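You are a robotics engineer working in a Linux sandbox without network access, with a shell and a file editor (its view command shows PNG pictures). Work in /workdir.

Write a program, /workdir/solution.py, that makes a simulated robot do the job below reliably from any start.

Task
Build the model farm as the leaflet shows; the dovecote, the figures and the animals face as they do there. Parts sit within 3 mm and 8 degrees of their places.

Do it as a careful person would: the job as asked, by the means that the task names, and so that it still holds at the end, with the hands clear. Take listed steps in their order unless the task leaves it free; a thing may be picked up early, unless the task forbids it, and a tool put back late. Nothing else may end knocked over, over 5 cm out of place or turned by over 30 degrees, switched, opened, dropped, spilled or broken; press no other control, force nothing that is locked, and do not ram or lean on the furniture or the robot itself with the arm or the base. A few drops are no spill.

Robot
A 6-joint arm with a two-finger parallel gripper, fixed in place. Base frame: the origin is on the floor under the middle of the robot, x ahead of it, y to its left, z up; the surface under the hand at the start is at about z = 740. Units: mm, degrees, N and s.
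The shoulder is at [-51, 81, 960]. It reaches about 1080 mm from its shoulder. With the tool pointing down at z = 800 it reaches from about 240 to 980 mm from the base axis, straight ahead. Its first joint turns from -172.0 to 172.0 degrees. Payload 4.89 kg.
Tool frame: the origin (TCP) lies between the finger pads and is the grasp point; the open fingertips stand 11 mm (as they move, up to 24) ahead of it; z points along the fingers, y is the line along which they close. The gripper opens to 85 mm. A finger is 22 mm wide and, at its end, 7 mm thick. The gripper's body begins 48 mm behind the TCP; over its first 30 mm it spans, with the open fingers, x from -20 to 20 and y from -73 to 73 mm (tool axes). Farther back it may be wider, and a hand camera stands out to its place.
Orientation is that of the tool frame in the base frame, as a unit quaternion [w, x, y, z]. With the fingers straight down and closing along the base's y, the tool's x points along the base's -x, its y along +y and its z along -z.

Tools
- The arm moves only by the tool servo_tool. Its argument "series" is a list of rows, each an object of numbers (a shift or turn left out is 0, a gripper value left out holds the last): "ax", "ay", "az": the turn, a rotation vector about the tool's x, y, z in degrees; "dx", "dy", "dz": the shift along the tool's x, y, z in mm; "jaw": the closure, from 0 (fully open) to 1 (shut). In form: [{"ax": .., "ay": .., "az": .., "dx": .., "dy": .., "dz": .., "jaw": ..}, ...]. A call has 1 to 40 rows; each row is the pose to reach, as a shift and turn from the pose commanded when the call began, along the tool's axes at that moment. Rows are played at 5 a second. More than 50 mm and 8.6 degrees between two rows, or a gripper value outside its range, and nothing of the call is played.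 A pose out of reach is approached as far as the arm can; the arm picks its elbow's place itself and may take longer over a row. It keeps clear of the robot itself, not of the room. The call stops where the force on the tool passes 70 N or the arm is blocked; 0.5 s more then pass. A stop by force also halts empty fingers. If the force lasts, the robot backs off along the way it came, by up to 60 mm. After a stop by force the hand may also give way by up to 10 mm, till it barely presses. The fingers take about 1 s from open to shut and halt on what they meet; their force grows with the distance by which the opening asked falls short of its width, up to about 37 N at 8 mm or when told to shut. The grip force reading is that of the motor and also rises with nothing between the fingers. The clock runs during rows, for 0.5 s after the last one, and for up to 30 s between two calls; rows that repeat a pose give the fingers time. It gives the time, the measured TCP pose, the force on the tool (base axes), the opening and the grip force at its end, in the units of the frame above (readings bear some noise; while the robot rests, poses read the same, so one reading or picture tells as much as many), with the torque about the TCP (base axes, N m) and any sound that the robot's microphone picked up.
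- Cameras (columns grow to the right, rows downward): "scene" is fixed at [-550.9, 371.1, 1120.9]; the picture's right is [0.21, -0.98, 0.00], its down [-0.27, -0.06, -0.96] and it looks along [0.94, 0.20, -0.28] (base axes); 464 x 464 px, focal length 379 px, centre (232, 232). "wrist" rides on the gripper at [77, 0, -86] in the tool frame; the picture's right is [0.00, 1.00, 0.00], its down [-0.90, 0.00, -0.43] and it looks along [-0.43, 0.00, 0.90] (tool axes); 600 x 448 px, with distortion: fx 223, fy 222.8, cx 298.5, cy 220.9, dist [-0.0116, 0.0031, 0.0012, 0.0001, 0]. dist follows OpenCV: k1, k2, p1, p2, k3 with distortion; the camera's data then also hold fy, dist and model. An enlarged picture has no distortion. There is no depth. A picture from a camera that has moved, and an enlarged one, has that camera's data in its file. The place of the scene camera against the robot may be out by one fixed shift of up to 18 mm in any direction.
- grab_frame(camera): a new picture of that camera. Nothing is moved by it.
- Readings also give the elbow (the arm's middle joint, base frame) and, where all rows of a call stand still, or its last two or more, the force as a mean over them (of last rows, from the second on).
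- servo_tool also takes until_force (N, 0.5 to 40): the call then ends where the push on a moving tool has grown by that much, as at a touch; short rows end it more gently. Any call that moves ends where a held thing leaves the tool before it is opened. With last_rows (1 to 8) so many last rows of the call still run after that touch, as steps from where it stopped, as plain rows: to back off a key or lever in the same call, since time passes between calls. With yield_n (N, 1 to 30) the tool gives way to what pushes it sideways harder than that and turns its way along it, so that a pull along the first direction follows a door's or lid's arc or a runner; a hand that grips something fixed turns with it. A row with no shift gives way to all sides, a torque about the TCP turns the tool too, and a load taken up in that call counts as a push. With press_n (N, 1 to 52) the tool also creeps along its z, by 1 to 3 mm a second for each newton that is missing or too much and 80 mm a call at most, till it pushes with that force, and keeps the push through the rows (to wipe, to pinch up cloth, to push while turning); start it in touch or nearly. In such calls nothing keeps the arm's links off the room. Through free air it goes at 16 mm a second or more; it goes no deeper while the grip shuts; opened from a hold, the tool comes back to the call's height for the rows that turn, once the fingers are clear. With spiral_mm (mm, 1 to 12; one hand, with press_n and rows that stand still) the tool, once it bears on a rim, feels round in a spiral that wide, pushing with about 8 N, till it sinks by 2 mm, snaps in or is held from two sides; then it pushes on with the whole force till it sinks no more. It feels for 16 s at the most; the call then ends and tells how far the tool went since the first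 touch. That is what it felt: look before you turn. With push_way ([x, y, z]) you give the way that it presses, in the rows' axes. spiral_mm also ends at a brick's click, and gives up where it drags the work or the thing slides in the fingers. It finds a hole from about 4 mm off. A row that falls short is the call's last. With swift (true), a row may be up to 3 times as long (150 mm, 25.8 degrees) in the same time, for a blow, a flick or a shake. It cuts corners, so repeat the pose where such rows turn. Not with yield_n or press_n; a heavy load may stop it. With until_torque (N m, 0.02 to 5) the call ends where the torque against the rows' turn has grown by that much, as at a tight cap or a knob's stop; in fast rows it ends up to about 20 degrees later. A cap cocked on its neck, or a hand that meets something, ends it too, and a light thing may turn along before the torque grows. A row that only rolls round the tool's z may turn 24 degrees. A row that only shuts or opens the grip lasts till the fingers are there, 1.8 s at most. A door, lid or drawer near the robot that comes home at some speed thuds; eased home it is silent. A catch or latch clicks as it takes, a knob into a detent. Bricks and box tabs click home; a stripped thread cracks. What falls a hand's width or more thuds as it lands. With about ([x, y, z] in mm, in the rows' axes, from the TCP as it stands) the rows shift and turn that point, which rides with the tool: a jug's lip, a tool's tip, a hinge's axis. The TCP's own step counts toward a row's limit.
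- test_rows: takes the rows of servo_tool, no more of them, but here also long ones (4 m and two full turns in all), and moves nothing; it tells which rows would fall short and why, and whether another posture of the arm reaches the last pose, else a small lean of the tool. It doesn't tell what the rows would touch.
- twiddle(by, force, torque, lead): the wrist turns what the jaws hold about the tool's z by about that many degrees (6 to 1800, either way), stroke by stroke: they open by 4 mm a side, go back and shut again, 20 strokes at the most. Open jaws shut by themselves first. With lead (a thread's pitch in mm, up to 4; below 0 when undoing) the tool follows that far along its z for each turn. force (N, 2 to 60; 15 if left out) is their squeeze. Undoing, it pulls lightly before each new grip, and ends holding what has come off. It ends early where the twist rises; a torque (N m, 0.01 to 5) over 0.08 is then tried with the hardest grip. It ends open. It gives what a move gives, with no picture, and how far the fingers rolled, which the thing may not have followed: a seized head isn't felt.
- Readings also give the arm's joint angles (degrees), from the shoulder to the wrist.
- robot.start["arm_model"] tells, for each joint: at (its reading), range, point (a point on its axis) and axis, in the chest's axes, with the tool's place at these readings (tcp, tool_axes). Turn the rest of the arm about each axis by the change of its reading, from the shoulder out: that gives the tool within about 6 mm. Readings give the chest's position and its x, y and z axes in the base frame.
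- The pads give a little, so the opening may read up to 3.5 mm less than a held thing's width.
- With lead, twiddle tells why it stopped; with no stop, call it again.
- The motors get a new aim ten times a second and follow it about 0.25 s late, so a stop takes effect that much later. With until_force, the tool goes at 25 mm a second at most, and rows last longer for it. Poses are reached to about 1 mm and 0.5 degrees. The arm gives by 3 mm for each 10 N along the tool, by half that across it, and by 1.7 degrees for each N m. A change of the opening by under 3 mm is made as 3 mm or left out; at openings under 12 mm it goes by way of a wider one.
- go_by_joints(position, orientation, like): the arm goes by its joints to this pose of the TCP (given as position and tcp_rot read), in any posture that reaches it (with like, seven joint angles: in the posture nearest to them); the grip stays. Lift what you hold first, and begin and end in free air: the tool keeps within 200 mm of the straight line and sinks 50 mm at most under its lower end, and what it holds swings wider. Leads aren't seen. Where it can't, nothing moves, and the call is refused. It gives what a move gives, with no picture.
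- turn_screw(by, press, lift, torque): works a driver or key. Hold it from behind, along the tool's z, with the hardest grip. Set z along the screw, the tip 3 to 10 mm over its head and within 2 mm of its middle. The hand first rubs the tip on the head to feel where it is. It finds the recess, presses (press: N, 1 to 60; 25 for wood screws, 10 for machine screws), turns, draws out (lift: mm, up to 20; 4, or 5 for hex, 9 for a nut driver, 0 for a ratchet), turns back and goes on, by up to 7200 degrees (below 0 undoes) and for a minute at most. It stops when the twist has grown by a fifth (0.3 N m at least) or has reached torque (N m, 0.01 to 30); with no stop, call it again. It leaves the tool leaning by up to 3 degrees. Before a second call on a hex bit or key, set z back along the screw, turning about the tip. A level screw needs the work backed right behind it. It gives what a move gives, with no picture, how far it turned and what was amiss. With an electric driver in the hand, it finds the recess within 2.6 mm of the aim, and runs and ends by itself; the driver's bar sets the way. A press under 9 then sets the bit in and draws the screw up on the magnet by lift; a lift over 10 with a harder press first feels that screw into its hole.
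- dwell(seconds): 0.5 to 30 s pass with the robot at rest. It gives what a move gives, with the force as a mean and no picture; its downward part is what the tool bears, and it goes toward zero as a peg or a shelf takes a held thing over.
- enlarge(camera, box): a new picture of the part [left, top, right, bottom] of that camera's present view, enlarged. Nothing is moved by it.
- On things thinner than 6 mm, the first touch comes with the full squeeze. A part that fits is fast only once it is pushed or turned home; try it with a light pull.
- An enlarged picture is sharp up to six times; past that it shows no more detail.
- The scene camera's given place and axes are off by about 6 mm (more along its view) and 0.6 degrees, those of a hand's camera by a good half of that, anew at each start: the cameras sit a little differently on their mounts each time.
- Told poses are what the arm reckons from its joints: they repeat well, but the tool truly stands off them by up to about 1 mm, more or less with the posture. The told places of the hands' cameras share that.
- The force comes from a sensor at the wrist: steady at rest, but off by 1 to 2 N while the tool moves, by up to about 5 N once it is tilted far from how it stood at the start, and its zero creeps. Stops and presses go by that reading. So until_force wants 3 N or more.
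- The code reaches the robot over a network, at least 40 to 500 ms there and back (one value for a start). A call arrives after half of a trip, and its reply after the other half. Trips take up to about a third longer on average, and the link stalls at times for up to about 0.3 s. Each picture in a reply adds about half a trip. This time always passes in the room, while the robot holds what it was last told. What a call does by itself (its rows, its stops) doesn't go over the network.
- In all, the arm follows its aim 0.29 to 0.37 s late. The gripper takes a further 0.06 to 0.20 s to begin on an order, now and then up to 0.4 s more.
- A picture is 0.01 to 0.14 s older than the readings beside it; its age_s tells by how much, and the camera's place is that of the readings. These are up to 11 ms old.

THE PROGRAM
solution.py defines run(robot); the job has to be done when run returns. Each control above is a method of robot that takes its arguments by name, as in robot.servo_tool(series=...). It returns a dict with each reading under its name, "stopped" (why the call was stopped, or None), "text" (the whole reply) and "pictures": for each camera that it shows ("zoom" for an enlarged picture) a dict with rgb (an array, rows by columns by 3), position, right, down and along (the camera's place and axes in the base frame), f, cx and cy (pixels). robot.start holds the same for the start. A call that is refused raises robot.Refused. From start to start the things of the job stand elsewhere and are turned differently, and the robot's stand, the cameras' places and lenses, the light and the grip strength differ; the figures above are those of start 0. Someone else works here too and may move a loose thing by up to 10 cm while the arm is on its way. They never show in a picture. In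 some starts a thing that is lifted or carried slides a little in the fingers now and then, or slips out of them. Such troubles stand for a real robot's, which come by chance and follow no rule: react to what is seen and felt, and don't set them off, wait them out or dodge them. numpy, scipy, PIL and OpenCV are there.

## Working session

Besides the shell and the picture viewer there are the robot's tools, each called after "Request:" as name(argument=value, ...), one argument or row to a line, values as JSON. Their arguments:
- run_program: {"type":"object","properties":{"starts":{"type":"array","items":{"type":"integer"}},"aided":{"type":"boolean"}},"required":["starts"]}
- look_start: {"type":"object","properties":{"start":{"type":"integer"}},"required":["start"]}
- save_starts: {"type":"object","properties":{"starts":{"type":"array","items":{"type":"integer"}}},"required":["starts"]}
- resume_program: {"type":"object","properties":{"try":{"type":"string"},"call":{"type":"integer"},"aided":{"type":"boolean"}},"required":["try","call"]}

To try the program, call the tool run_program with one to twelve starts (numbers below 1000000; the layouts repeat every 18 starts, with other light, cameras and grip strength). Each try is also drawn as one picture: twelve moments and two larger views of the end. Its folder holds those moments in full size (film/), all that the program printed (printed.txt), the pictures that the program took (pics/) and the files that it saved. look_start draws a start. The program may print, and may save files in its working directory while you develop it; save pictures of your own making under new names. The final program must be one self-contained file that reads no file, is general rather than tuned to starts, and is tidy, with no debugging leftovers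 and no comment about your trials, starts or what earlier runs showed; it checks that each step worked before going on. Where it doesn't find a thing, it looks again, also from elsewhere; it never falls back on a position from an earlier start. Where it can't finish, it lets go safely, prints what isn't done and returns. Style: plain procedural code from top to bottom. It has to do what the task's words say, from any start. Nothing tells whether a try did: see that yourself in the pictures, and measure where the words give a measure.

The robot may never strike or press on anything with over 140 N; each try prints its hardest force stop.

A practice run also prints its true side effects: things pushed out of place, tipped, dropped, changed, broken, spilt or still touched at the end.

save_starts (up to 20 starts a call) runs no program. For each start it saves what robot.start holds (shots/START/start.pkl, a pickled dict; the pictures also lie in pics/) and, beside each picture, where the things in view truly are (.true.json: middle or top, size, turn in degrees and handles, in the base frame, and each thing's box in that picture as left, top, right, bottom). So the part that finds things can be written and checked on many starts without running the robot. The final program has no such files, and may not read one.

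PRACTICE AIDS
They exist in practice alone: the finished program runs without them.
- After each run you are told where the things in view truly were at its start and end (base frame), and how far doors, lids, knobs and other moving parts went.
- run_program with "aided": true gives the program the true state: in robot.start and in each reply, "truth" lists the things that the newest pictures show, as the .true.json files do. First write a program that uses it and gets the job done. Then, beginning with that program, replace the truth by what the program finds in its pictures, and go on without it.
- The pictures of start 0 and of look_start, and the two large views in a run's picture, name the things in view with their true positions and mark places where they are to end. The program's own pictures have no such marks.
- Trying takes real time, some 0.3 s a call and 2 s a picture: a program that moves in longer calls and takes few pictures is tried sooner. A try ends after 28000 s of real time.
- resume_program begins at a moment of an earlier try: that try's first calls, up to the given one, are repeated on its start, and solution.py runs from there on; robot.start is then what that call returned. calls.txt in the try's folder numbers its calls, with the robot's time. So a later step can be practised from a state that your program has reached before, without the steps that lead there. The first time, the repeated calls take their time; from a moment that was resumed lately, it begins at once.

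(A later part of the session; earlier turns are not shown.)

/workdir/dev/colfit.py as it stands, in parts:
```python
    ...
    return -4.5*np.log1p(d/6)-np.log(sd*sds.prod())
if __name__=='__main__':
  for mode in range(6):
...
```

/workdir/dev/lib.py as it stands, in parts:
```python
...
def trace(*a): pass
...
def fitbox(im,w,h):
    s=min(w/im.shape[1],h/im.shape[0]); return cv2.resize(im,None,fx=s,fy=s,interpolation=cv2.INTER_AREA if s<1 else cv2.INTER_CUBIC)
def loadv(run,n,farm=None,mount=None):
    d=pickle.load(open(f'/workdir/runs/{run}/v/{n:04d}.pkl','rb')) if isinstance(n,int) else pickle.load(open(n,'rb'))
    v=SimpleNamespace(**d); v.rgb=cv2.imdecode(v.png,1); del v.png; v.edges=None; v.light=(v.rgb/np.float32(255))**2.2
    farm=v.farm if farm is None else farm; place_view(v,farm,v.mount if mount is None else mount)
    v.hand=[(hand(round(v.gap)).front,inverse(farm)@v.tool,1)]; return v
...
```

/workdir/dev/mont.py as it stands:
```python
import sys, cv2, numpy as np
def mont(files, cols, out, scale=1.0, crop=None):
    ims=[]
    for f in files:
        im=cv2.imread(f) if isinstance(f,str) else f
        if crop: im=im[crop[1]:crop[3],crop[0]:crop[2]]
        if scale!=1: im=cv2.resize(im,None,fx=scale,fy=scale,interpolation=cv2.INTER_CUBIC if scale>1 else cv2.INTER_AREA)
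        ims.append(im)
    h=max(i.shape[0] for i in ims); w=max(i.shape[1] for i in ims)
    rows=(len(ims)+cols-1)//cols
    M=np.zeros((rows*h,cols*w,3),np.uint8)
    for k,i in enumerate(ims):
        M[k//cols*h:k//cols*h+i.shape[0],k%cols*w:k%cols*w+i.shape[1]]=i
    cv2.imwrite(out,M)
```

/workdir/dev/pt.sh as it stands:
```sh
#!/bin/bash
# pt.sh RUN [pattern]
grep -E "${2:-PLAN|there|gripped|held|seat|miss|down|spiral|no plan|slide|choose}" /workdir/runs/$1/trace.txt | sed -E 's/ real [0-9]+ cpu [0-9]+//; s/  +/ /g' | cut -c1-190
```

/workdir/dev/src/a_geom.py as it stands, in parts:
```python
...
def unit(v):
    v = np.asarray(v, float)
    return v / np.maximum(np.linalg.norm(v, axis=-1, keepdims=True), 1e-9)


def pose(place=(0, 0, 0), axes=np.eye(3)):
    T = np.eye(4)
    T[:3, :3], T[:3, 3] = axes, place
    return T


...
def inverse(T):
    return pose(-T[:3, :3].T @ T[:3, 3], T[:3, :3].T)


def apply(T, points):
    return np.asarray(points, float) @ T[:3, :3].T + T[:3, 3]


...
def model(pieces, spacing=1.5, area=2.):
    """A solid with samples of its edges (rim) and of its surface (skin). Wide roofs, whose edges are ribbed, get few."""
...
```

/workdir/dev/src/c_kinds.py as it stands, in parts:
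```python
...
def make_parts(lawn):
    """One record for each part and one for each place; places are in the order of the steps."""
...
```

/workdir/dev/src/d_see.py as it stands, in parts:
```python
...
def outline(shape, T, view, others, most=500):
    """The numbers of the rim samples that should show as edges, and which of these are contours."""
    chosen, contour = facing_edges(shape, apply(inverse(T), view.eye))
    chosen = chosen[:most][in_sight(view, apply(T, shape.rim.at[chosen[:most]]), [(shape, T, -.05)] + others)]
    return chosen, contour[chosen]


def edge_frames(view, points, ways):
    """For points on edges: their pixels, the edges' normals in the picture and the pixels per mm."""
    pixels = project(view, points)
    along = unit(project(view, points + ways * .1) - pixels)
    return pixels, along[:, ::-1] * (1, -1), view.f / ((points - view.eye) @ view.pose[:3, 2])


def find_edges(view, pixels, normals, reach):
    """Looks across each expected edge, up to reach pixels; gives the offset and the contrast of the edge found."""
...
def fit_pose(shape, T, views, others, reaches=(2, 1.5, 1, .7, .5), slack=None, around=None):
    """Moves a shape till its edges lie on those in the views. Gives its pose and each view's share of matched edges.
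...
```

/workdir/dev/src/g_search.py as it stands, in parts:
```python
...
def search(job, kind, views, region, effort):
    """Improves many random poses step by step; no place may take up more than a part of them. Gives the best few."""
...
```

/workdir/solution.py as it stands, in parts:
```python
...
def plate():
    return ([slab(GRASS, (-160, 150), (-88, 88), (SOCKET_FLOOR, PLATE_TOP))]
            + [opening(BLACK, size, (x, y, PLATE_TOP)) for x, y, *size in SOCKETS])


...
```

View /workdir/runs/018_start17/film.png

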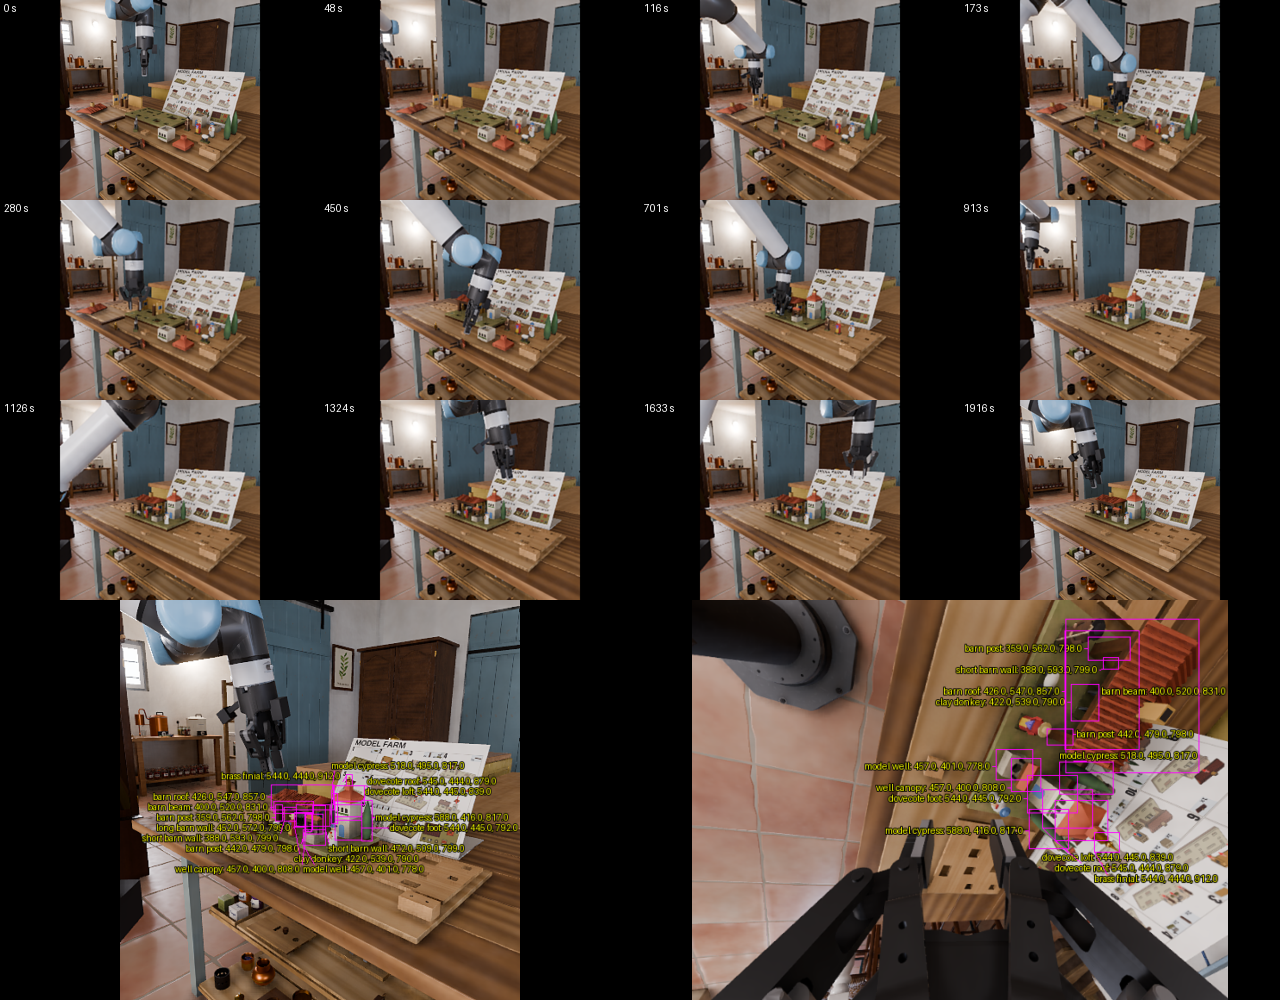

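```bash
cd /workdir/dev; ./pt.sh 018_start17 "PLAN|there|gripped|held|seat|miss|down|spiral|no plan|slide" | head -170
```

```text
[91s] PLAN short wall True 0.68 12 16 [ 0. 0. 44.3] y [-1. -0. -0.] z [ 0. -0. -1.] from [-389.7 5.33 0.55] to [-134. 39. 10.]
[116s] there short wall [1.] [-0.17 -0.14 -0. ] [-0. -0. 0.11]
[123s] gripped short wall True 12 12.0
[130s] held short wall 0 1.0 1.0 [-0.01 -0.44 0. ] [ 0. -0. -0.01]
[132s] held short wall 0 1.0 1.0 [ 0.08 -0.16 0. ] [ 0. -0. -0.01]
[132s] seat [1.] [0.09 0.09 0. ] -0.0
[132s] miss [ 0.59 0.17 13.05] [0.22 0.01 0.01]
[137s] down short wall 0.65
[142s] there short wall [1.] [-0.4 0.42 0.15] [-0.09 -0.01 0.05]
[142s] PLAN short wall True 0.68 38 16 [ 0. 0. 42.74] y [0. 1. 0.] z [ 0. 0. -1.] from [-389.59 80.26 0.35] to [-16. 39. 10.]
[147s] there short wall [0.94] [0.36 0.39 0. ] [-0.02 -0. 0.04]
[154s] gripped short wall True 38 38.0
[164s] held short wall 2 0.81 0.95 [-0.59 0.08 -0.89] [ 0.02 -1.58 0. ]
[167s] held short wall 0 0.94 0.94 [-0.35 0.04 -0. ] [ 0. -0.01 -0. ]
[167s] seat [1.] [-0.2 0.47 0. ] -0.0
[167s] miss [ 0.98 0.32 13.32] [ 0.02 -0.1 -0.32]
[172s] down short wall 1.62
[176s] there short wall [0.94] [-0.39 0.75 0.09] [-0.06 0.06 -0.19]
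[176s] PLAN long wall True 0.75 12 16 [ 0. 0. 44.3] y [0. 1. 0.] z [ 0. 0. -1.] from [-274.78 80.38 0.31] to [-75. 70. 10.]
[182s] there long wall [1.] [-0.08 0.48 0.01] [-0.02 -0.01 -0. ]
[189s] gripped long wall True 12 12.0
[196s] held long wall 0 1.0 1.0 [ 0.22 0.14 -0. ] [ 0.02 -0.01 0.01]
[198s] held long wall 0 1.0 1.0 [ 0.01 -0.1 0. ] [ 0.01 -0.02 -0.02]
[198s] seat [1.] [-0.1 0.31 -0.01] 0.0
[198s] miss [-0.08 -0.2 13.42] [-0.24 -0.02 -0.06]
[203s] down long wall 0.62
[207s] there long wall [1.] [-0.02 0.4 0.09] [-0.14 -0.01 0.05]
[207s] PLAN post True 2.33 14 16 [ 0. 0. 42.29] y [1. 0. 0.] z [ 0. -0. -1.] from [-274.8 10.38 0.5 ] to [-134. -3. 10.]
[212s] there post [1.] [-0.09 0.26 0. ] [-0.01 -0. 0.33]
[220s] gripped post True 14 14.1
[226s] held post 1 0.8 0.93 [ 0.51 -0.06 0.74] [-0.01 -0.42 -0. ]
[229s] held post 0 0.86 0.94 [-0.15 -0.07 -0. ] [-0. -0.01 -0. ]
[229s] seat [1.] [0.01 0.19 0.01] 0.0
[229s] miss [-0.07 -0.15 13.15] [-0.14 -0.05 0.14]
[235s] down post -0.15
[239s] there post [0.99] [0.56 0.31 0.07] [-0.03 -0.02 0.1 ]
[239s] PLAN post True 2.33 14 16 [ 0. 0. 42.29] y [-1. -0. -0.] z [ 0. -0. -1.] from [-324.76 10.35 0.4 ] to [-16. -3. 10.]
[243s] there post [1.] [0.04 0.06 0. ] [-0. -0. 0.19]
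[250s] gripped post True 14 14.1
[257s] held post 10 0.55 0.8 [ 1.19 0.06 12.99] [-0.03 2.99 0. ]
[259s] held post 0 0.74 0.81 [-0.06 0.02 -0. ] [-0. 0. 0.]
[259s] seat [1.] [-0.12 -0.15 -0.01] -0.0
[259s] miss [ 0.44 -0.01 13.09] [-0.15 -0.12 0.03]
[266s] down post -3.41
[270s] there post [0.87] [0.1 0.24 0.08] [-0.04 -0.03 0.09]
[270s] PLAN donkey True 6.5 17 16 [ 5.24 0. 72.53] y [-0. -1. -0.] z [ 0. 0. -1.] from [ 35.97 -168.72 1.44] to [-75. 25. 10.]
[280s] there donkey [0.98] [ 0.09 0.3 -0. ] [-0.02 0.01 0.33]
[287s] gripped donkey True 17 16.7
[298s] held donkey 0 0.92 0.99 [ 0.14 -0.26 0. ] [ 0.03 0. -0. ]
[300s] held donkey 0 0.94 0.94 [ 0.47 -0.17 0. ] [ 0.02 0.02 -0. ]
[300s] seat [1.] [-0.08 0.22 -0. ] -0.0
[300s] miss [ 0.99 -0.2 13.24] [-0.15 -0. 0.04]
[306s] down donkey 1.23
[310s] there donkey [0.88] [ 0.08 -0.06 0. ] [-0.11 0.01 0.39]
[310s] PLAN beam True 3.02 18 16 [ 0. 0. 30.71] y [-0. -1. -0.] z [ 0. 0. -1.] from [-136.02 -178.76 0.09] to [-75. -3. 73.]
[317s] there beam [0.92] [ 0.2 -0. -0.01] [-0. -0. -0.28]
[324s] gripped beam True 18 18.1
[330s] held beam 0 0.95 0.95 [ 0.13 -0.06 0.01] [0. 0.02 0. ]
[332s] held beam 0 0.96 0.96 [ 0.07 -0.21 0. ] [0.01 0.01 0. ]
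[332s] seat [0.95] [ 0.46 -0.11 -0. ] -0.12
[332s] miss [-0.38 0.55 12.87] [-0.08 0.14 -0.1 ]
[338s] down beam 0.07
[342s] there beam [0.9] [-0.13 0. -0.06] [ 0. 0.05 -0.07]
[342s] PLAN barn roof True 3.07 18 16 [ 0. 0. 57.29] y [-0. -1. -0.] z [ 0. 0. -1.] from [-380.67 -164.71 0. ] to [-75. 35. 78.]
[347s] there barn roof [0.77] [-0.06 0.23 0. ] [-0. -0.01 -0.15]
[354s] gripped barn roof True 18 18.1
[360s] held barn roof 0 0.8 0.8 [ 0.27 -0.04 0. ] [ 0. 0.01 -0. ]
[362s] held barn roof 0 0.8 0.81 [ 0.06 0.03 -0. ] [-0. 0.01 0. ]
[362s] seat [1.] [ 0.23 -0.1 0.01] 0.0
[362s] miss [ 0.35 0.04 10.49] [ 0.26 0.03 -0.07]
[368s] down barn roof 0.19
[372s] there barn roof [0.79] [ 0.05 -0.79 -0.04] [-0.01 -0.04 0.05]
[372s] PLAN well True 1.52 38 16 [ 0. -0. 39.82] y [0. 1. 0.] z [ 0. 0. -1.] from [299.47 64.94 0.13] to [ 50. -48. 10.]
[382s] there well [1.] [0.02 0.48 0. ] [-0. -0. 0.04]
[389s] gripped well True 38 38.0
[395s] held well 0 0.86 0.98 [-0.45 -0.07 -0.01] [ 0. -0.01 -0. ]
[398s] held well 0 0.84 0.9 [ 0.03 -0.33 0. ] [ 0.01 -0. -0.01]
[398s] seat [1.] [-0.21 0.03 -0.01] 0.0
[398s] miss [ 0.4 0.64 12.65] [-0.2 -0.25 -0.21]
[403s] down well 0.45
[407s] there well [0.99] [-0.02 0.27 0.08] [-0. -0.06 -0.02]
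[407s] PLAN dovecote foot True 0.92 48 16 [ 0. -0.1 41.36] y [-0. -1. -0.] z [ 0. 0. -1.] from [219.74 65.08 -0.05] to [80. 45. 10.]
[417s] there dovecote foot [1.] [ 0.31 0.3 -0. ] [-0. 0. -0.11]
[424s] gripped dovecote foot True 48 48.1
[429s] held dovecote foot 0 0.84 0.92 [ 0.19 -0.09 -0.01] [-0. 0.01 -0. ]
[431s] held dovecote foot 0 0.83 0.94 [ 0.18 0.02 -0. ] [-0.01 0.01 0. ]
[431s] seat [1.] [ 0.51 0.39 -0.02] 0.0
[431s] miss [-0.17 -0.36 12.48] [ 0.16 -0.01 -0.07]
[437s] down dovecote foot 0.28
[441s] there dovecote foot [1.] [ 0.66 0.28 -0.16] [ 0. 0.09 -0.12]
[441s] PLAN canopy True 16.8 40 16 [-0. 25.4 58.04] y [1. 0. 0.] z [ 0. -0.87 -0.5 ] from [ 120.46 -268.1 -10.17] to [ 50. -48. 32.]
[450s] there canopy [0.98] [-0.57 0.22 0. ] [ 0. -0. -0.27]
[457s] gripped canopy True 40 40.1
[464s] held canopy 0 0.95 0.95 [ 0.93 -0.36 0.01] [ 0.03 0.02 -0.01]
[466s] held canopy 0 0.95 0.95 [-0.35 -0.03 -0.01] [ 0. -0.01 -0. ]
[466s] seat [0.99] [-0.39 0.09 0.01] 0.04
[466s] miss [ 0.5 -0.22 13.93] [ 0.08 -0.19 -0.12]
[473s] down canopy -4.4
[477s] there canopy [0.5] [ 0.13 -0.08 0.2 ] [-0. -0.02 -0.05]
[477s] PLAN dovecote loft True 1.07 48 16 [ 0. -4.45 37.39] y [-1. -0. -0.] z [ 0. -0. -1.] from [ 199.8 -149.83 0.02] to [80. 45. 62.]
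[483s] there dovecote loft [0.95] [-0.17 0.1 0.02] [ 0. 0. -0.04]
[490s] gripped dovecote loft True 48 48.1
[496s] held dovecote loft 0 0.93 0.95 [-0.35 -0.52 0. ] [ 0.01 -0.01 -0.01]
[498s] held dovecote loft 0 0.92 0.94 [ 0.13 -0.17 -0. ] [ 0. -0. -0.01]
[498s] seat [0.8] [0.22 0.13 0.01] 0.04
[498s] miss [-0.26 0.1 10.32] [-0.14 -0.11 0.11]
[504s] down dovecote loft 0.22
[508s] there dovecote loft [0.97] [-0.11 0.08 0.08] [-0.03 0.03 0.22]
[508s] PLAN dovecote roof True 2.74 56 16 [-0. 0. 32.88] y [0. 1. 0.] z [ 0. 0. -1.] from [ 284.55 -154.87 1.11] to [ 80. 45. 104.]
[514s] there dovecote roof [0.96] [ 0.04 -0.09 -0.02] [-0.01 0. 0.11]
[522s] gripped dovecote roof True 56 56.0
[528s] held dovecote roof 0 0.99 0.99 [-0.88 -0.13 0. ] [ 0. 0. -0.]
[531s] held dovecote roof 0 0.88 0.95 [-0.3 -0.03 0.01] [ 0. 0. -0.]
[531s] seat [1.] [-0.07 0.16 0.01] -0.03
[531s] miss [ 0.27 -0.51 11.36] [-0.05 0.01 0.07]
[536s] down dovecote roof 1.06
[539s] there dovecote roof [0.95] [ 0.78 -0. 0.18] [ 0.07 -0.05 0.14]
[539s] PLAN finial True 4.5 14 16 [-0. -0. 41.29] y [-0. -1. -0.] z [ 0. 0. -1.] from [ -51.17 -217.79 -12. ] to [ 80. 45. 139.]
[548s] there finial [0.98] [ 0.01 -0.02 0. ] [ 0. -0. -0.]
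[555s] gripped finial True 14 14.1
[563s] held finial 0 0.85 0.9 [-0.08 0.01 -0. ] [-0. -0. -0.]
[566s] held finial 0 0.84 0.92 [-0.14 -0.02 -0. ] [-0. -0. -0.]
[566s] seat [0.99] [ 0.66 -0.05 0.02] 0.11
[566s] miss [-0.79 -0.15 14.98] [-0.04 -0.27 -0.31]
[572s] down finial -0.12
[576s] there finial [0.84] [0.88 0.13 0.08] [0.01 0.01 0.02]
[576s] PLAN cypress True 5.37 25 16 [-0. 0.02 70.92] y [-0. -1. -0.] z [ 0. 0. -1.] from [374.7 80.31 0.2 ] to [27. 62. 10.]
[590s] there cypress [0.88] [ 0.49 0.18 -0. ] [-0.01 -0. -0.18]
[598s] gripped cypress True 25 24.9
[606s] held cypress 0 1.0 1.0 [-0.01 -0.03 -0. ] [-0. 0. -0.01]
[609s] held cypress 0 0.92 0.95 [-0. -0.03 0. ] [-0. -0. -0.01]
[609s] seat [nan] [0. 0. 0.] 0.0
[609s] miss [ 0.37 0.12 12.7 ] [0.25 0.09 0.07]
[614s] down cypress 0.4
[618s] there cypress [0.96] [-0.07 -0.15 0.02] [-0.06 -0.03 -0.05]
[618s] PLAN cypress True 3.97 24 16 [-6.93 -1.87 63.65] y [-0.26 0.97 0. ] z [ 0.25 0.07 -0.97] from [374.83 10.36 0.47] to [132. 55. 10.]
[627s] there cypress [0.94] [-0.52 -0.21 0. ] [-0.01 -0. -0. ]
[635s] gripped cypress True 24 23.9
[645s] held cypress 0 0.9 0.91 [-0.09 0.07 -0. ] [-0.01 -0. 0.23]
[648s] held cypress 0 0.88 0.88 [-0.06 0. -0. ] [-0. -0. 0.11]
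[648s] seat [0.92] [-0.18 0.11 0.01] -0.01
[648s] miss [ 0.09 -0.47 13.02] [-0.28 0.08 -0.4 ]
[653s] down cypress 0.67
[657s] there cypress [0.86] [ 0.4 0.45 -0.04] [-0.17 -0.1 -0.1 ]
[657s] PLAN sheep True 2.0 34 16 [ 4.1 0. 40.2] y [-1. -0. -0.] z [ 0. -0. -1.] from [324.61 -69.98 0.54] to [-73. -60. 10.]
[664s] there sheep [0.97] [-0.1 -0.18 -0. ] [ 0. 0. -0.41]
[671s] gripped sheep True 34 33.2
[678s] held sheep 2 0.54 0.74 [-0.84 -0.01 -0.5 ] [-0. -9.74 0. ]
[680s] held sheep 0 0.71 0.77 [0.28 0.01 0. ] [-0. 0.01 0. ]
[680s] seat [0.69] [ 0.2 -0.07 0. ] -0.01
[680s] miss [-0.07 -0.02 13.02] [-0.18 -0.14 -0.18]
[683s] down sheep 11.04
 mv t=700.7 at [-70.84 -54.63 51.45] err [-1.06 6.01 -9.1 ] [ 0.07 -0.11 -0.36] F [-0.09 -0.9 6.67] gap 33.2 29.9 {'press_n': 7, 'spiral_mm': 2.5, 'push_way': [-0.1699, -0.0011, 0.9855]} sto
[701s] spiral sheep 1.94
[705s] there sheep [0.64] [-0.03 -1.17 -0.08] [-0.01 -0.02 0.17]
[705s] PLAN shepherd True 3.89 19 16 [-1.41 -4.33 43.91] y [-0.95 0.31 0. ] z [ 0.08 0.25 -0.97] from [209.89 -19.95 0.87] to [-127. -58. 10.]
[712s] there shepherd [0.91] [-0.12 -0.04 0. ] [-0. 0.01 -0.15]
[719s] gripped shepherd True 19 19.2
[726s] held shepherd 0 0.92 0.92 [-0.59 -0.08 -0.01] [ 0.01 -0.01 -0.5 ]
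[728s] held shepherd 0 0.88 0.88 [ 0.01 -0.08 0. ] [ 0.01 -0. -0.27]
[728s] seat [0.98] [-0.32 -0.14 -0.01] 0.0
[728s] miss [ 0.53 0.71 12.74] [ 0.07 -0.09 0.67]
[734s] down shepherd 1.05
[738s] there shepherd [0.83] [-0.26 0.45 0.11] [-0. 0.07 0.15]
[738s] PLAN flower seller True 4.49 14 16 [-0. -0. 73.29] y [-0.95 -0.31 -0. ] z [ 0. -0. -1.] from [264.74 -19.77 0.81] to [-15. -58. 10.]
[744s] there flower seller [0.88] [ 0.01 -0.07 -0. ] [0. 0. 0.23]
[751s] gripped flower seller True 14 13.1
[758s] held flower seller 0 0.97 0.97 [ 0.06 -0.23 0. ] [ 0.03 -0. -0.25]
[760s] held flower seller 0 0.89 0.89 [-0.04 -0.15 -0. ] [ 0.02 -0.01 -0.18]
[760s] seat [1.] [-0.03 -0.16 -0. ] -0.0
```

```bash
cd /workdir/dev; ./pt.sh 018_start17 "PLAN|there|gripped|held|seat|miss|down|spiral|no plan|slide|review|choose" | awk -F'[][s]' '$2>759 && $2<900' | head -50;  grep -n -B2 -E "held (post 10|sheep|post 1|short wall 2)" ../runs/018_start17/trace.txt | grep snap
```

```text
[760s] held flower seller 0 0.89 0.89 [-0.04 -0.15 -0. ] [ 0.02 -0.01 -0.18]
[760s] seat [1.] [-0.03 -0.16 -0. ] -0.0
[760s] miss [-0.02 0.8 12.91] [ 0.18 -0.02 0.07]
[765s] down flower seller 1.11
[770s] there flower seller [0.74] [-0.65 0.51 0.08] [ 0.05 0.05 -0.42]
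[770s] PLAN hen keeper True 1.42 19 16 [-0. -0. 44.16] y [-0.59 -0.81 -0. ] z [ 0. 0. -1.] from [319.73 -9.78 1.01] to [115. -52. 10.]
[776s] there hen keeper [0.86] [ 0.56 -0.01 -0. ] [-0.01 0.01 0.12]
[783s] gripped hen keeper True 19 19.2
[788s] held hen keeper 0 0.86 0.9 [-0.36 -0.04 -0. ] [-0. -0.01 -0.04]
[790s] held hen keeper 0 0.78 0.88 [-0.04 -0.04 -0. ] [ 0. -0. -0.03]
[790s] seat [1.] [-0.17 0.25 0.01] -0.0
[790s] miss [ 0.26 -0.12 13. ] [ 0.02 -0.21 -0.04]
[796s] down hen keeper 1.1
[800s] there hen keeper [0.77] [ 0.27 0.21 -0. ] [-0.15 0.06 -0.08]
[812s] review post 0.95 0.85
[812s] review post 0.93 0.82
[812s] review beam 0.95 0.53
[812s] review barn roof 0.71 0.46
[812s] review well 0.94 0.78
[812s] review dovecote foot 0.95 0.73
[812s] review canopy 0.39 1.1
[812s] review dovecote loft 0.93 1.16
[812s] review dovecote roof 0.89 0.68
[812s] review finial 0.85 0.64
[812s] review cypress 0.86 0.38
[812s] review cypress 0.87 0.59
[812s] review sheep 0.78 0.7
[812s] review shepherd 0.69 0.86
[812s] review flower seller 0.71 0.43
[812s] review hen keeper 0.69 0.39
[812s] choose canopy
[812s] choose canopy 0.51 [ 40. -27. 34.] t28 y-171; 0.44 [ 63. -71. 33.] t28 y-177; 0.43 [ 63. -26. 37.] t40 y171; 0.41 [130. 82. 94.] t21 y84; 0.34 [ 71. 75. 138.] t71 y147;
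[828s] review short wall 0.78 0.67
[828s] review long wall 0.85 0.4
[828s] review post 0.97 0.73
[828s] review post 0.94 0.59
[828s] review donkey 0.62 0.76
[828s] review beam 0.77 0.72
[828s] review barn roof 0.77 0.77
[828s] review well 0.79 0.64
[828s] review dovecote foot 0.93 0.6
[828s] review dovecote loft 0.98 0.79
[828s] review dovecote roof 0.93 0.53
[828s] review finial 0.86 0.6
[828s] review cypress 0.94 0.19
[828s] review cypress 0.91 0.43
[828s] review sheep 0.8 0.79
[828s] review shepherd 0.77 0.57
[828s] review flower seller 0.7 0.53
[828s] review hen keeper 0.72 0.25
133-  snap 83
181-  snap 111
205-  snap 125
495-  snap 295
498-  snap 297
```

```bash
cd /workdir/dev; cat > sm.py <<'E'
import sys,re
# compact per-attempt summary
for run in sys.argv[1:]:
    print('==',run); line=''; snap=0
    for l in open(f'/workdir/runs/{run}/trace.txt'):
        if l.startswith('  snap'): snap=l.split()[1]
        m=re.match(r'\[(\d+)s real \d+ cpu \d+\] (.*)',l)
        if not m:
            if l.startswith('  mv') and 'until_force' not in l and re.search(r'\] gap [\d.]+ [\d.]+\s+[a-zA-Z]',l): line+=' !'+re.split(r'gap [\d.]+ [\d.]+',l)[1].strip()[:60]
            continue
        t,r=m.groups(); r=re.sub(r'\s+',' ',r); n=[float(x) for x in re.findall(r'-?\d+\.?\d*',r)]
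        if r.startswith('PLAN'):
            if line: print(line)
            q=re.match(r'PLAN (.*) (True|False) ',r); line=f"{t} {q[1]}{'' if q[2]=='True' else ' HOP'} c{n[0]:.0f} w{n[1]:.0f}"
        elif r.startswith('there'): line+=f' T{n[0]:.2f}'[0:6] if 'nan' not in r else ' Tnan'
        elif r.startswith('gripped'): line+=f" g{n[1]}"+('' if 'True' in r else '(blocked)')
        elif r.startswith('held'): line+=f' h{n[1]:.2f}' if n[0]==0 else f' H#{snap}:{n[1]:.2f}>{n[2]:.2f}[{n[3]:.0f},{n[5]:.0f},{n[7]:.0f}d]'
        elif r.startswith('seat'): line+=f' s{n[0]:.2f}' if 'nan' not in r else ' snan'
        elif r.startswith('down'): line+=f' d{n[0]:.1f}'
        elif r.startswith('spiral'): line+=f' SP{n[0]:.1f}'
        elif r.startswith('review'):
            if n[0]<.45 or n[1]>3: line+=f' <{t} lost {r[7:]}>'
        elif r.startswith('choose') and line: line+=f" <{r[7:].split(';')[0]}>"
        elif r.startswith(('no plan','slide','note')): line+=f' <{r}>'
    print(line[:1500])
E
python sm.py 018_start5 018_start1 | cut -c1-700
```

```text
== 018_start5
105 short wall c1 w12 T0.94 g12.1 h0.93 h0.94 s0.93 d-0.2 T1.00
162 short wall c1 w38 T0.95 g38.1 h0.84 H#85:0.71>0.91[-0,-1,-1d] s0.99 d1.2 T0.95
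201 long wall c1 w12 T0.95 g12.1 h0.99 h0.99 s1.00 d0.5 T0.99
239 post c2 w14 T0.98 g13.9 H#111:0.53>0.76[1,5,10d] H#113:0.59>0.80[-1,-0,4d] s1.00 d5.6 SP5.1 H#118:0.60>0.75[0,0,1d] s1.00 d4.9 SP4.1 h0.50 s0.89 d4.3 SP3.7 h0.39 T0.77
333 post c2 w14 T1.00 g13.9 H#141:0.56>0.75[0,0,-1d] h0.69 s1.00 d7.8 SP0.0 T1.00
375 post c3 w14 T0.84 g13.9 h0.80 H#158:0.74>0.86[-0,4,-1d] s0.95 d4.7 SP-5.7 T1.00
423 donkey c6 w17 T0.95 g16.8 h0.99 h0.98 s0.67 d8.9 SP0.1 T0.92
461 beam c4 w18 T0.75 g18.0 h0.84 h0.91 s0.75 d-0.6 T0.87
499 barn roof c3 w18 T0.73 g18.0 H#200:0.53>0.71[-1,-0,-0d] h0.63 s1.00 d0.4 T0.77
539 well c2 w38 T0.98 g38.1 h0.82 h0.83 s0.91 d0.4 T0.98
578 dovecote foot c1 w48 T0.95 g47.9 h0.87 H#230:0.80>0.94[0,-1,-1d] s0.98 d1.2 T0.90
616 canopy c12 w40 T0.97 g39.6 h0.98 h0.98 s0.99 d-3.8 T0.40 <canopy> <canopy 0.52 [ 45. -22. 34.] t36 y-176> <canopy> <canopy 0.64 [-492. -246. -0.] t62 y-64> <canopy> <canopy 0.40 [348. 98. 60.] t136 y177> <no plan canopy> <canopy> <canopy 0.60 [ 57. -20. 33.] t37 y178> <canopy> <canopy 0.65 [-499. -251. 1.] t61 y135> <canopy> <canopy 0.45 [ 54. -24. 31.] t32 y180> <no plan canopy> <canopy> <canopy 0.51 [ 52. -24. 33.] t42 y-180> <canopy> <canopy 0.72 [-501. -243. 0.] t60 y117>
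1122 canopy c6 w22 T0.08 <canopy -0.23 [-501. -243. 0.] t60 y117> <canopy 0.16 [-481. -144. -6.] t84 y-91> <canopy -0.28 [-501. -243. 0.] t60 y117> <canopy 0.39 [-132. 90. 97.] t3 y90> <canopy -0.19 [-501. -243. 0.] t60 y117> <canopy 0.43 [ 50. -25. 32.] t31 y179> <no plan canopy> <canopy -0.25 [-501. -243. 0.] t60 y117> <canopy 0.20 [-462. -145. 33.] t144 y90> <canopy -0.28 [-501. -243. 0.] t60 y117> <canopy 0.43 [-141. 90. 90.] t2 y92> <canopy -0.26 [-501. -243. 0.] t60 y117> <canopy 0.43 [ 60. -25. 33.] t33 y-6> <no plan canopy> <canopy -0.24 [-501. -243. 0.] t60 y117> <canopy 0.23 [-464. -140. 34.] t141 y90> <canopy -0.28 [-501. -243. 0.] t60 y117> <canopy 0.50 [-71. 90. 94.] t17 y104> <
== 018_start1
108 short wall c1 w12 T1.00 g12.0 h1.00 h0.99 s0.96 d0.1 T1.00
165 short wall c1 w38 T0.95 g38.0 H#83:0.81>0.93[-0,-0,-1d] h0.97 s1.00 d0.9 T0.93
204 long wall c1 w12 T1.00 g12.0 h1.00 h0.99 s0.99 d0.1 T1.00
243 post c2 w14 T0.99 g14.0 h0.96 h0.90 s1.00 d6.7 SP0.1 T1.00
288 post c2 w14 T0.98 g14.0 H#126:0.64>0.88[1,-0,-2d] h0.84 s1.00 d7.7 SP0.6 T0.99
330 donkey c6 w17 T0.99 g16.8 h0.98 h0.96 s1.00 d0.5 T0.92
368 beam c3 w18 T0.87 g18.0 h0.90 h0.92 snan d-0.2 T0.87
402 barn roof c3 w18 T0.77 g18.0 h0.77 h0.72 s0.96 d-0.0 T0.79
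437 well c2 w38 T1.00 g38.0 h0.96 h0.98 s1.00 d0.4 T1.00
476 dovecote foot c1 w48 T0.99 g48.0 h0.87 H#199:0.78>0.92[0,-1,-1d] s1.00 d0.9 T0.97
510 canopy HOP c27 w40 T0.89 g40.0 h0.90
545 canopy c10 w40 T0.97 g40.0 h0.94 h0.97 s1.00 d-4.1 T0.52
583 dovecote loft c1 w48 T0.90 g48.0 h0.88 h0.99 s0.79 d0.8 T0.98
622 dovecote roof c3 w56 T0.98 g56.0 h0.97 h0.99 s1.00 d-0.2 T0.96
663 finial c4 w14 T0.96 g14.0 h0.75 h0.80 s0.97 d-0.1 T0.83
703 cypress c5 w25 T0.87 g24.8 h1.00 h1.00 snan d10.6 SP10.0 H#287:0.51>0.96[0,13,-7d] snan d-3.1 T0.61
771 cypress c4 w24 T0.91 g24.0 h0.86 h0.85 s0.99 d1.4 T0.88
813 sheep c2 w34 T0.98 g33.2 H#313:0.47>0.63[-1,3,-3d] h0.74 s0.95 d7.1 SP-3.3 T0.88
858 shepherd c1 w19 T0.87 g19.2 h0.96 h0.93 s0.98 d0.2 T0.82
895 flower seller c4 w14 T0.84 g13.2 h0.85 h0.91 s0.87 d0.6 T0.83
931 hen keeper c1 w19 T0.88 g19.6 h0.92 h0.84 s0.90 d0.6 T0.81 <981 lost cypress 0.43 0.26> <cypress 0.38 [27. 62. 10.] t0 y-0> <cypress 0.88 [33. 63. 21.] t18 y-165>
981 cypress HOP c21 w24 T1.00 g24.4 h0.54
1016 cypress c5 w25 T0.84 g24.8 H#390:0.70>0.89[-0,-0,7d] h0.00 snan d9.1 SP8.9 h0.00 snan d8.8 SP8.7 h0.00 snan d8.6 SP8.1 H#407:0.26>0.52[-0,-0,-8d] T0.77
1132 cypress c8 w25 T0.73 g24.8 h0.93 h0.67 snan d8.9 SP8.8 H#427:0.62>0.83[0,13,7d] snan d-4.3 T0.37 <cypress 0.26 [27. 62. 10.] t0 y0> <cypress 0.93 [21. 63. 20.] t16 y-0>
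1213 cypress HOP c20 w25 T1.00 g24.4 H#447:0.55>0.69[-0,4,-4d]
1250 cypress c8 w25 T0.76 g24.4 h1.00 h1.00 snan d10.4 SP9.4 H#466:0.45>0.98[0,4,7d] snan d4.9 SP4.0 H#471:0.50>0.69[1,8,0d] snan d-4.0 T0.37 <cypress 0.38 [27. 62. 10.] t0 y-0> <cypress 0.59 [29. 61. 21.] t15 y85> <cypress 0.45 [26. 62. 10.] t0 y0> <cypress 0.96 [29. 62. 19.] t16 y-5>
1438 cypress HOP c20 w24 T0.96 g24.0 h0.78
1477 cypress c8 w25 T0.89 g24.8 h1.00 h1.00 snan d9.9 SP9.3 H#558:0.29>0.88[-0,4,-7d] snan d5.2 SP4.0 H#563:0.74>0.89[-0,-0,-7d] snan d4.1 SP3.3 H#568:0.25>0.55[0,0,-6d] T0.78
```

```bash
cd /workdir/dev; cat > show.py <<'E'
from lib import *
ims=[]
for n in sys.argv[1:]:
    if '_' in n: run=n; continue
    v=loadv(run,int(n)); im=fitbox(v.rgb[::-1,::-1,::-1].copy(),480,360); cv2.putText(im,run[9:]+':'+n,(5,20),0,.6,(0,255,255),2); ims.append(im)
mont(ims,min(3,len(ims)),'m1.png')
E
python show.py 018_start17 125 295 297 018_start5 111 113 158 018_start1 282 287 313
```

```text
(no output)
```

View /workdir/dev/m1.png

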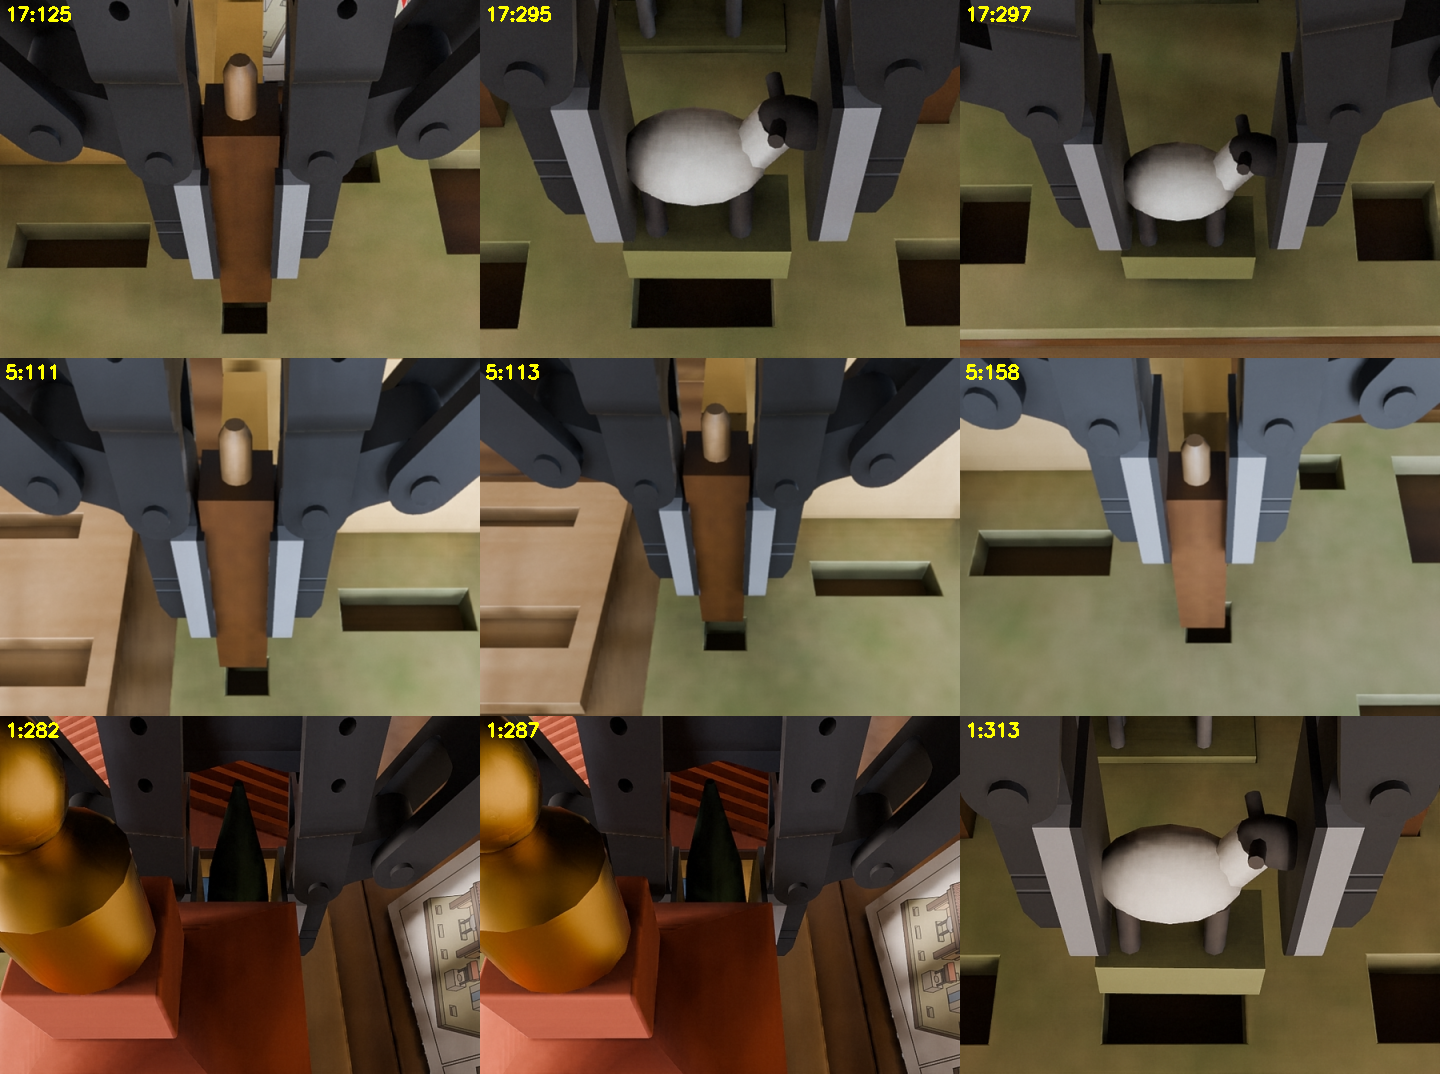

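```bash
cd /workdir/dev; cat > t9.py <<'E'
from lib import *
import re
parts,places=make_parts(model(plate(),area=1e4)); K={p.kind.name:p.kind for p in parts}
def cases(run):
    snap=None; out=[]
    for l in open(f'/workdir/runs/{run}/trace.txt'):
        if l.startswith('  snap'): snap=int(l.split()[1])
        m=re.search(r'PLAN (.*) (True|False) (.*)',l)
        if m:
            n=[float(x) for x in re.findall(r'-?\d+\.?\d*',m[3])]; y=unit(n[6:9]); z=unit(np.array(n[9:12])-y*(y@n[9:12])); grip=pose(n[3:6],np.c_[np.cross(y,z),y,z]); k=K[m[1]]; first=True
        if '] held' in l: out.append((k,inverse(grip),snap,first)); first=False
    return out
def overlay(v,k,T,shape=None,others=[]):
    shape=shape or k.true
    im=cv2.resize(v.rgb[...,::-1],None,fx=2,fy=2,interpolation=cv2.INTER_CUBIC).copy(); im=(255*(im/255.)**.7).astype(np.uint8)
    ch,c=outline(shape,T,v,v.hand+others); px,nm,sc=edge_frames(v,apply(T,shape.rim.at[ch]),shape.rim.way[ch]@T[:3,:3].T); off,con=find_edges(v,px,nm,max(1.5,1*sc.mean()))
    for p,n,o,cc,s in zip(px,nm,off,con,sc):
        q=(p+.5)*2-.5; r=(p+n*o+.5)*2-.5; col=(0,255,0) if abs(o)<max(1,.45*s) and cc>.03 else (0,0,255)
        cv2.circle(im,tuple(q.round().astype(int)),2,col,-1); cv2.line(im,tuple(q.round().astype(int)),tuple(r.round().astype(int)),col,1)
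    a=np.maximum(px.min(0)*2-60,0).astype(int); b=(px.max(0)*2+60).astype(int)
    return im[a[1]:b[1],a[0]:b[0]][::-1,::-1].copy()
if __name__=='__main__':
    ims=[]
    for n in sys.argv[1:]:
        if '_' in n: run=n; C={c[2]:c for c in cases(run)}; continue
        k,held,_,_=C[int(n)]; v=loadv(run,int(n)); tool=inverse(v.farm)@v.tool
        T,sh=fit_pose(k.true,tool@held,[v],[],(1.5,1,.7,.5),(.7,.3,.1,.1,.15,.1),tool); print(n,sh,(inverse(tool)@T@inverse(held))[:3,3],v.mount)
        ims.append(fitbox(overlay(v,k,T),480,700))
    mont(ims,4,'m1.png')
E
python t9.py 018_start17 125 018_start5 111 141 85
```

```text
125 [0.79] [-0.18 -0.   -0.  ] [-2.53 -0.95 -3.86 -0.2   0.22  0.29  0.13]
111 [0.51] [ 0.23 -0.01  0.  ] [-3.17 -3.49 -0.37  0.02  0.02  0.06 -0.29]
141 [0.58] [ 0.09 -0.01  0.  ] [-3.17 -3.49 -0.37  0.02  0.02  0.06 -0.29]
85 [0.39] [-0.05  0.02 -0.  ] [-3.17 -3.49 -0.37  0.02  0.02  0.06 -0.29]
```

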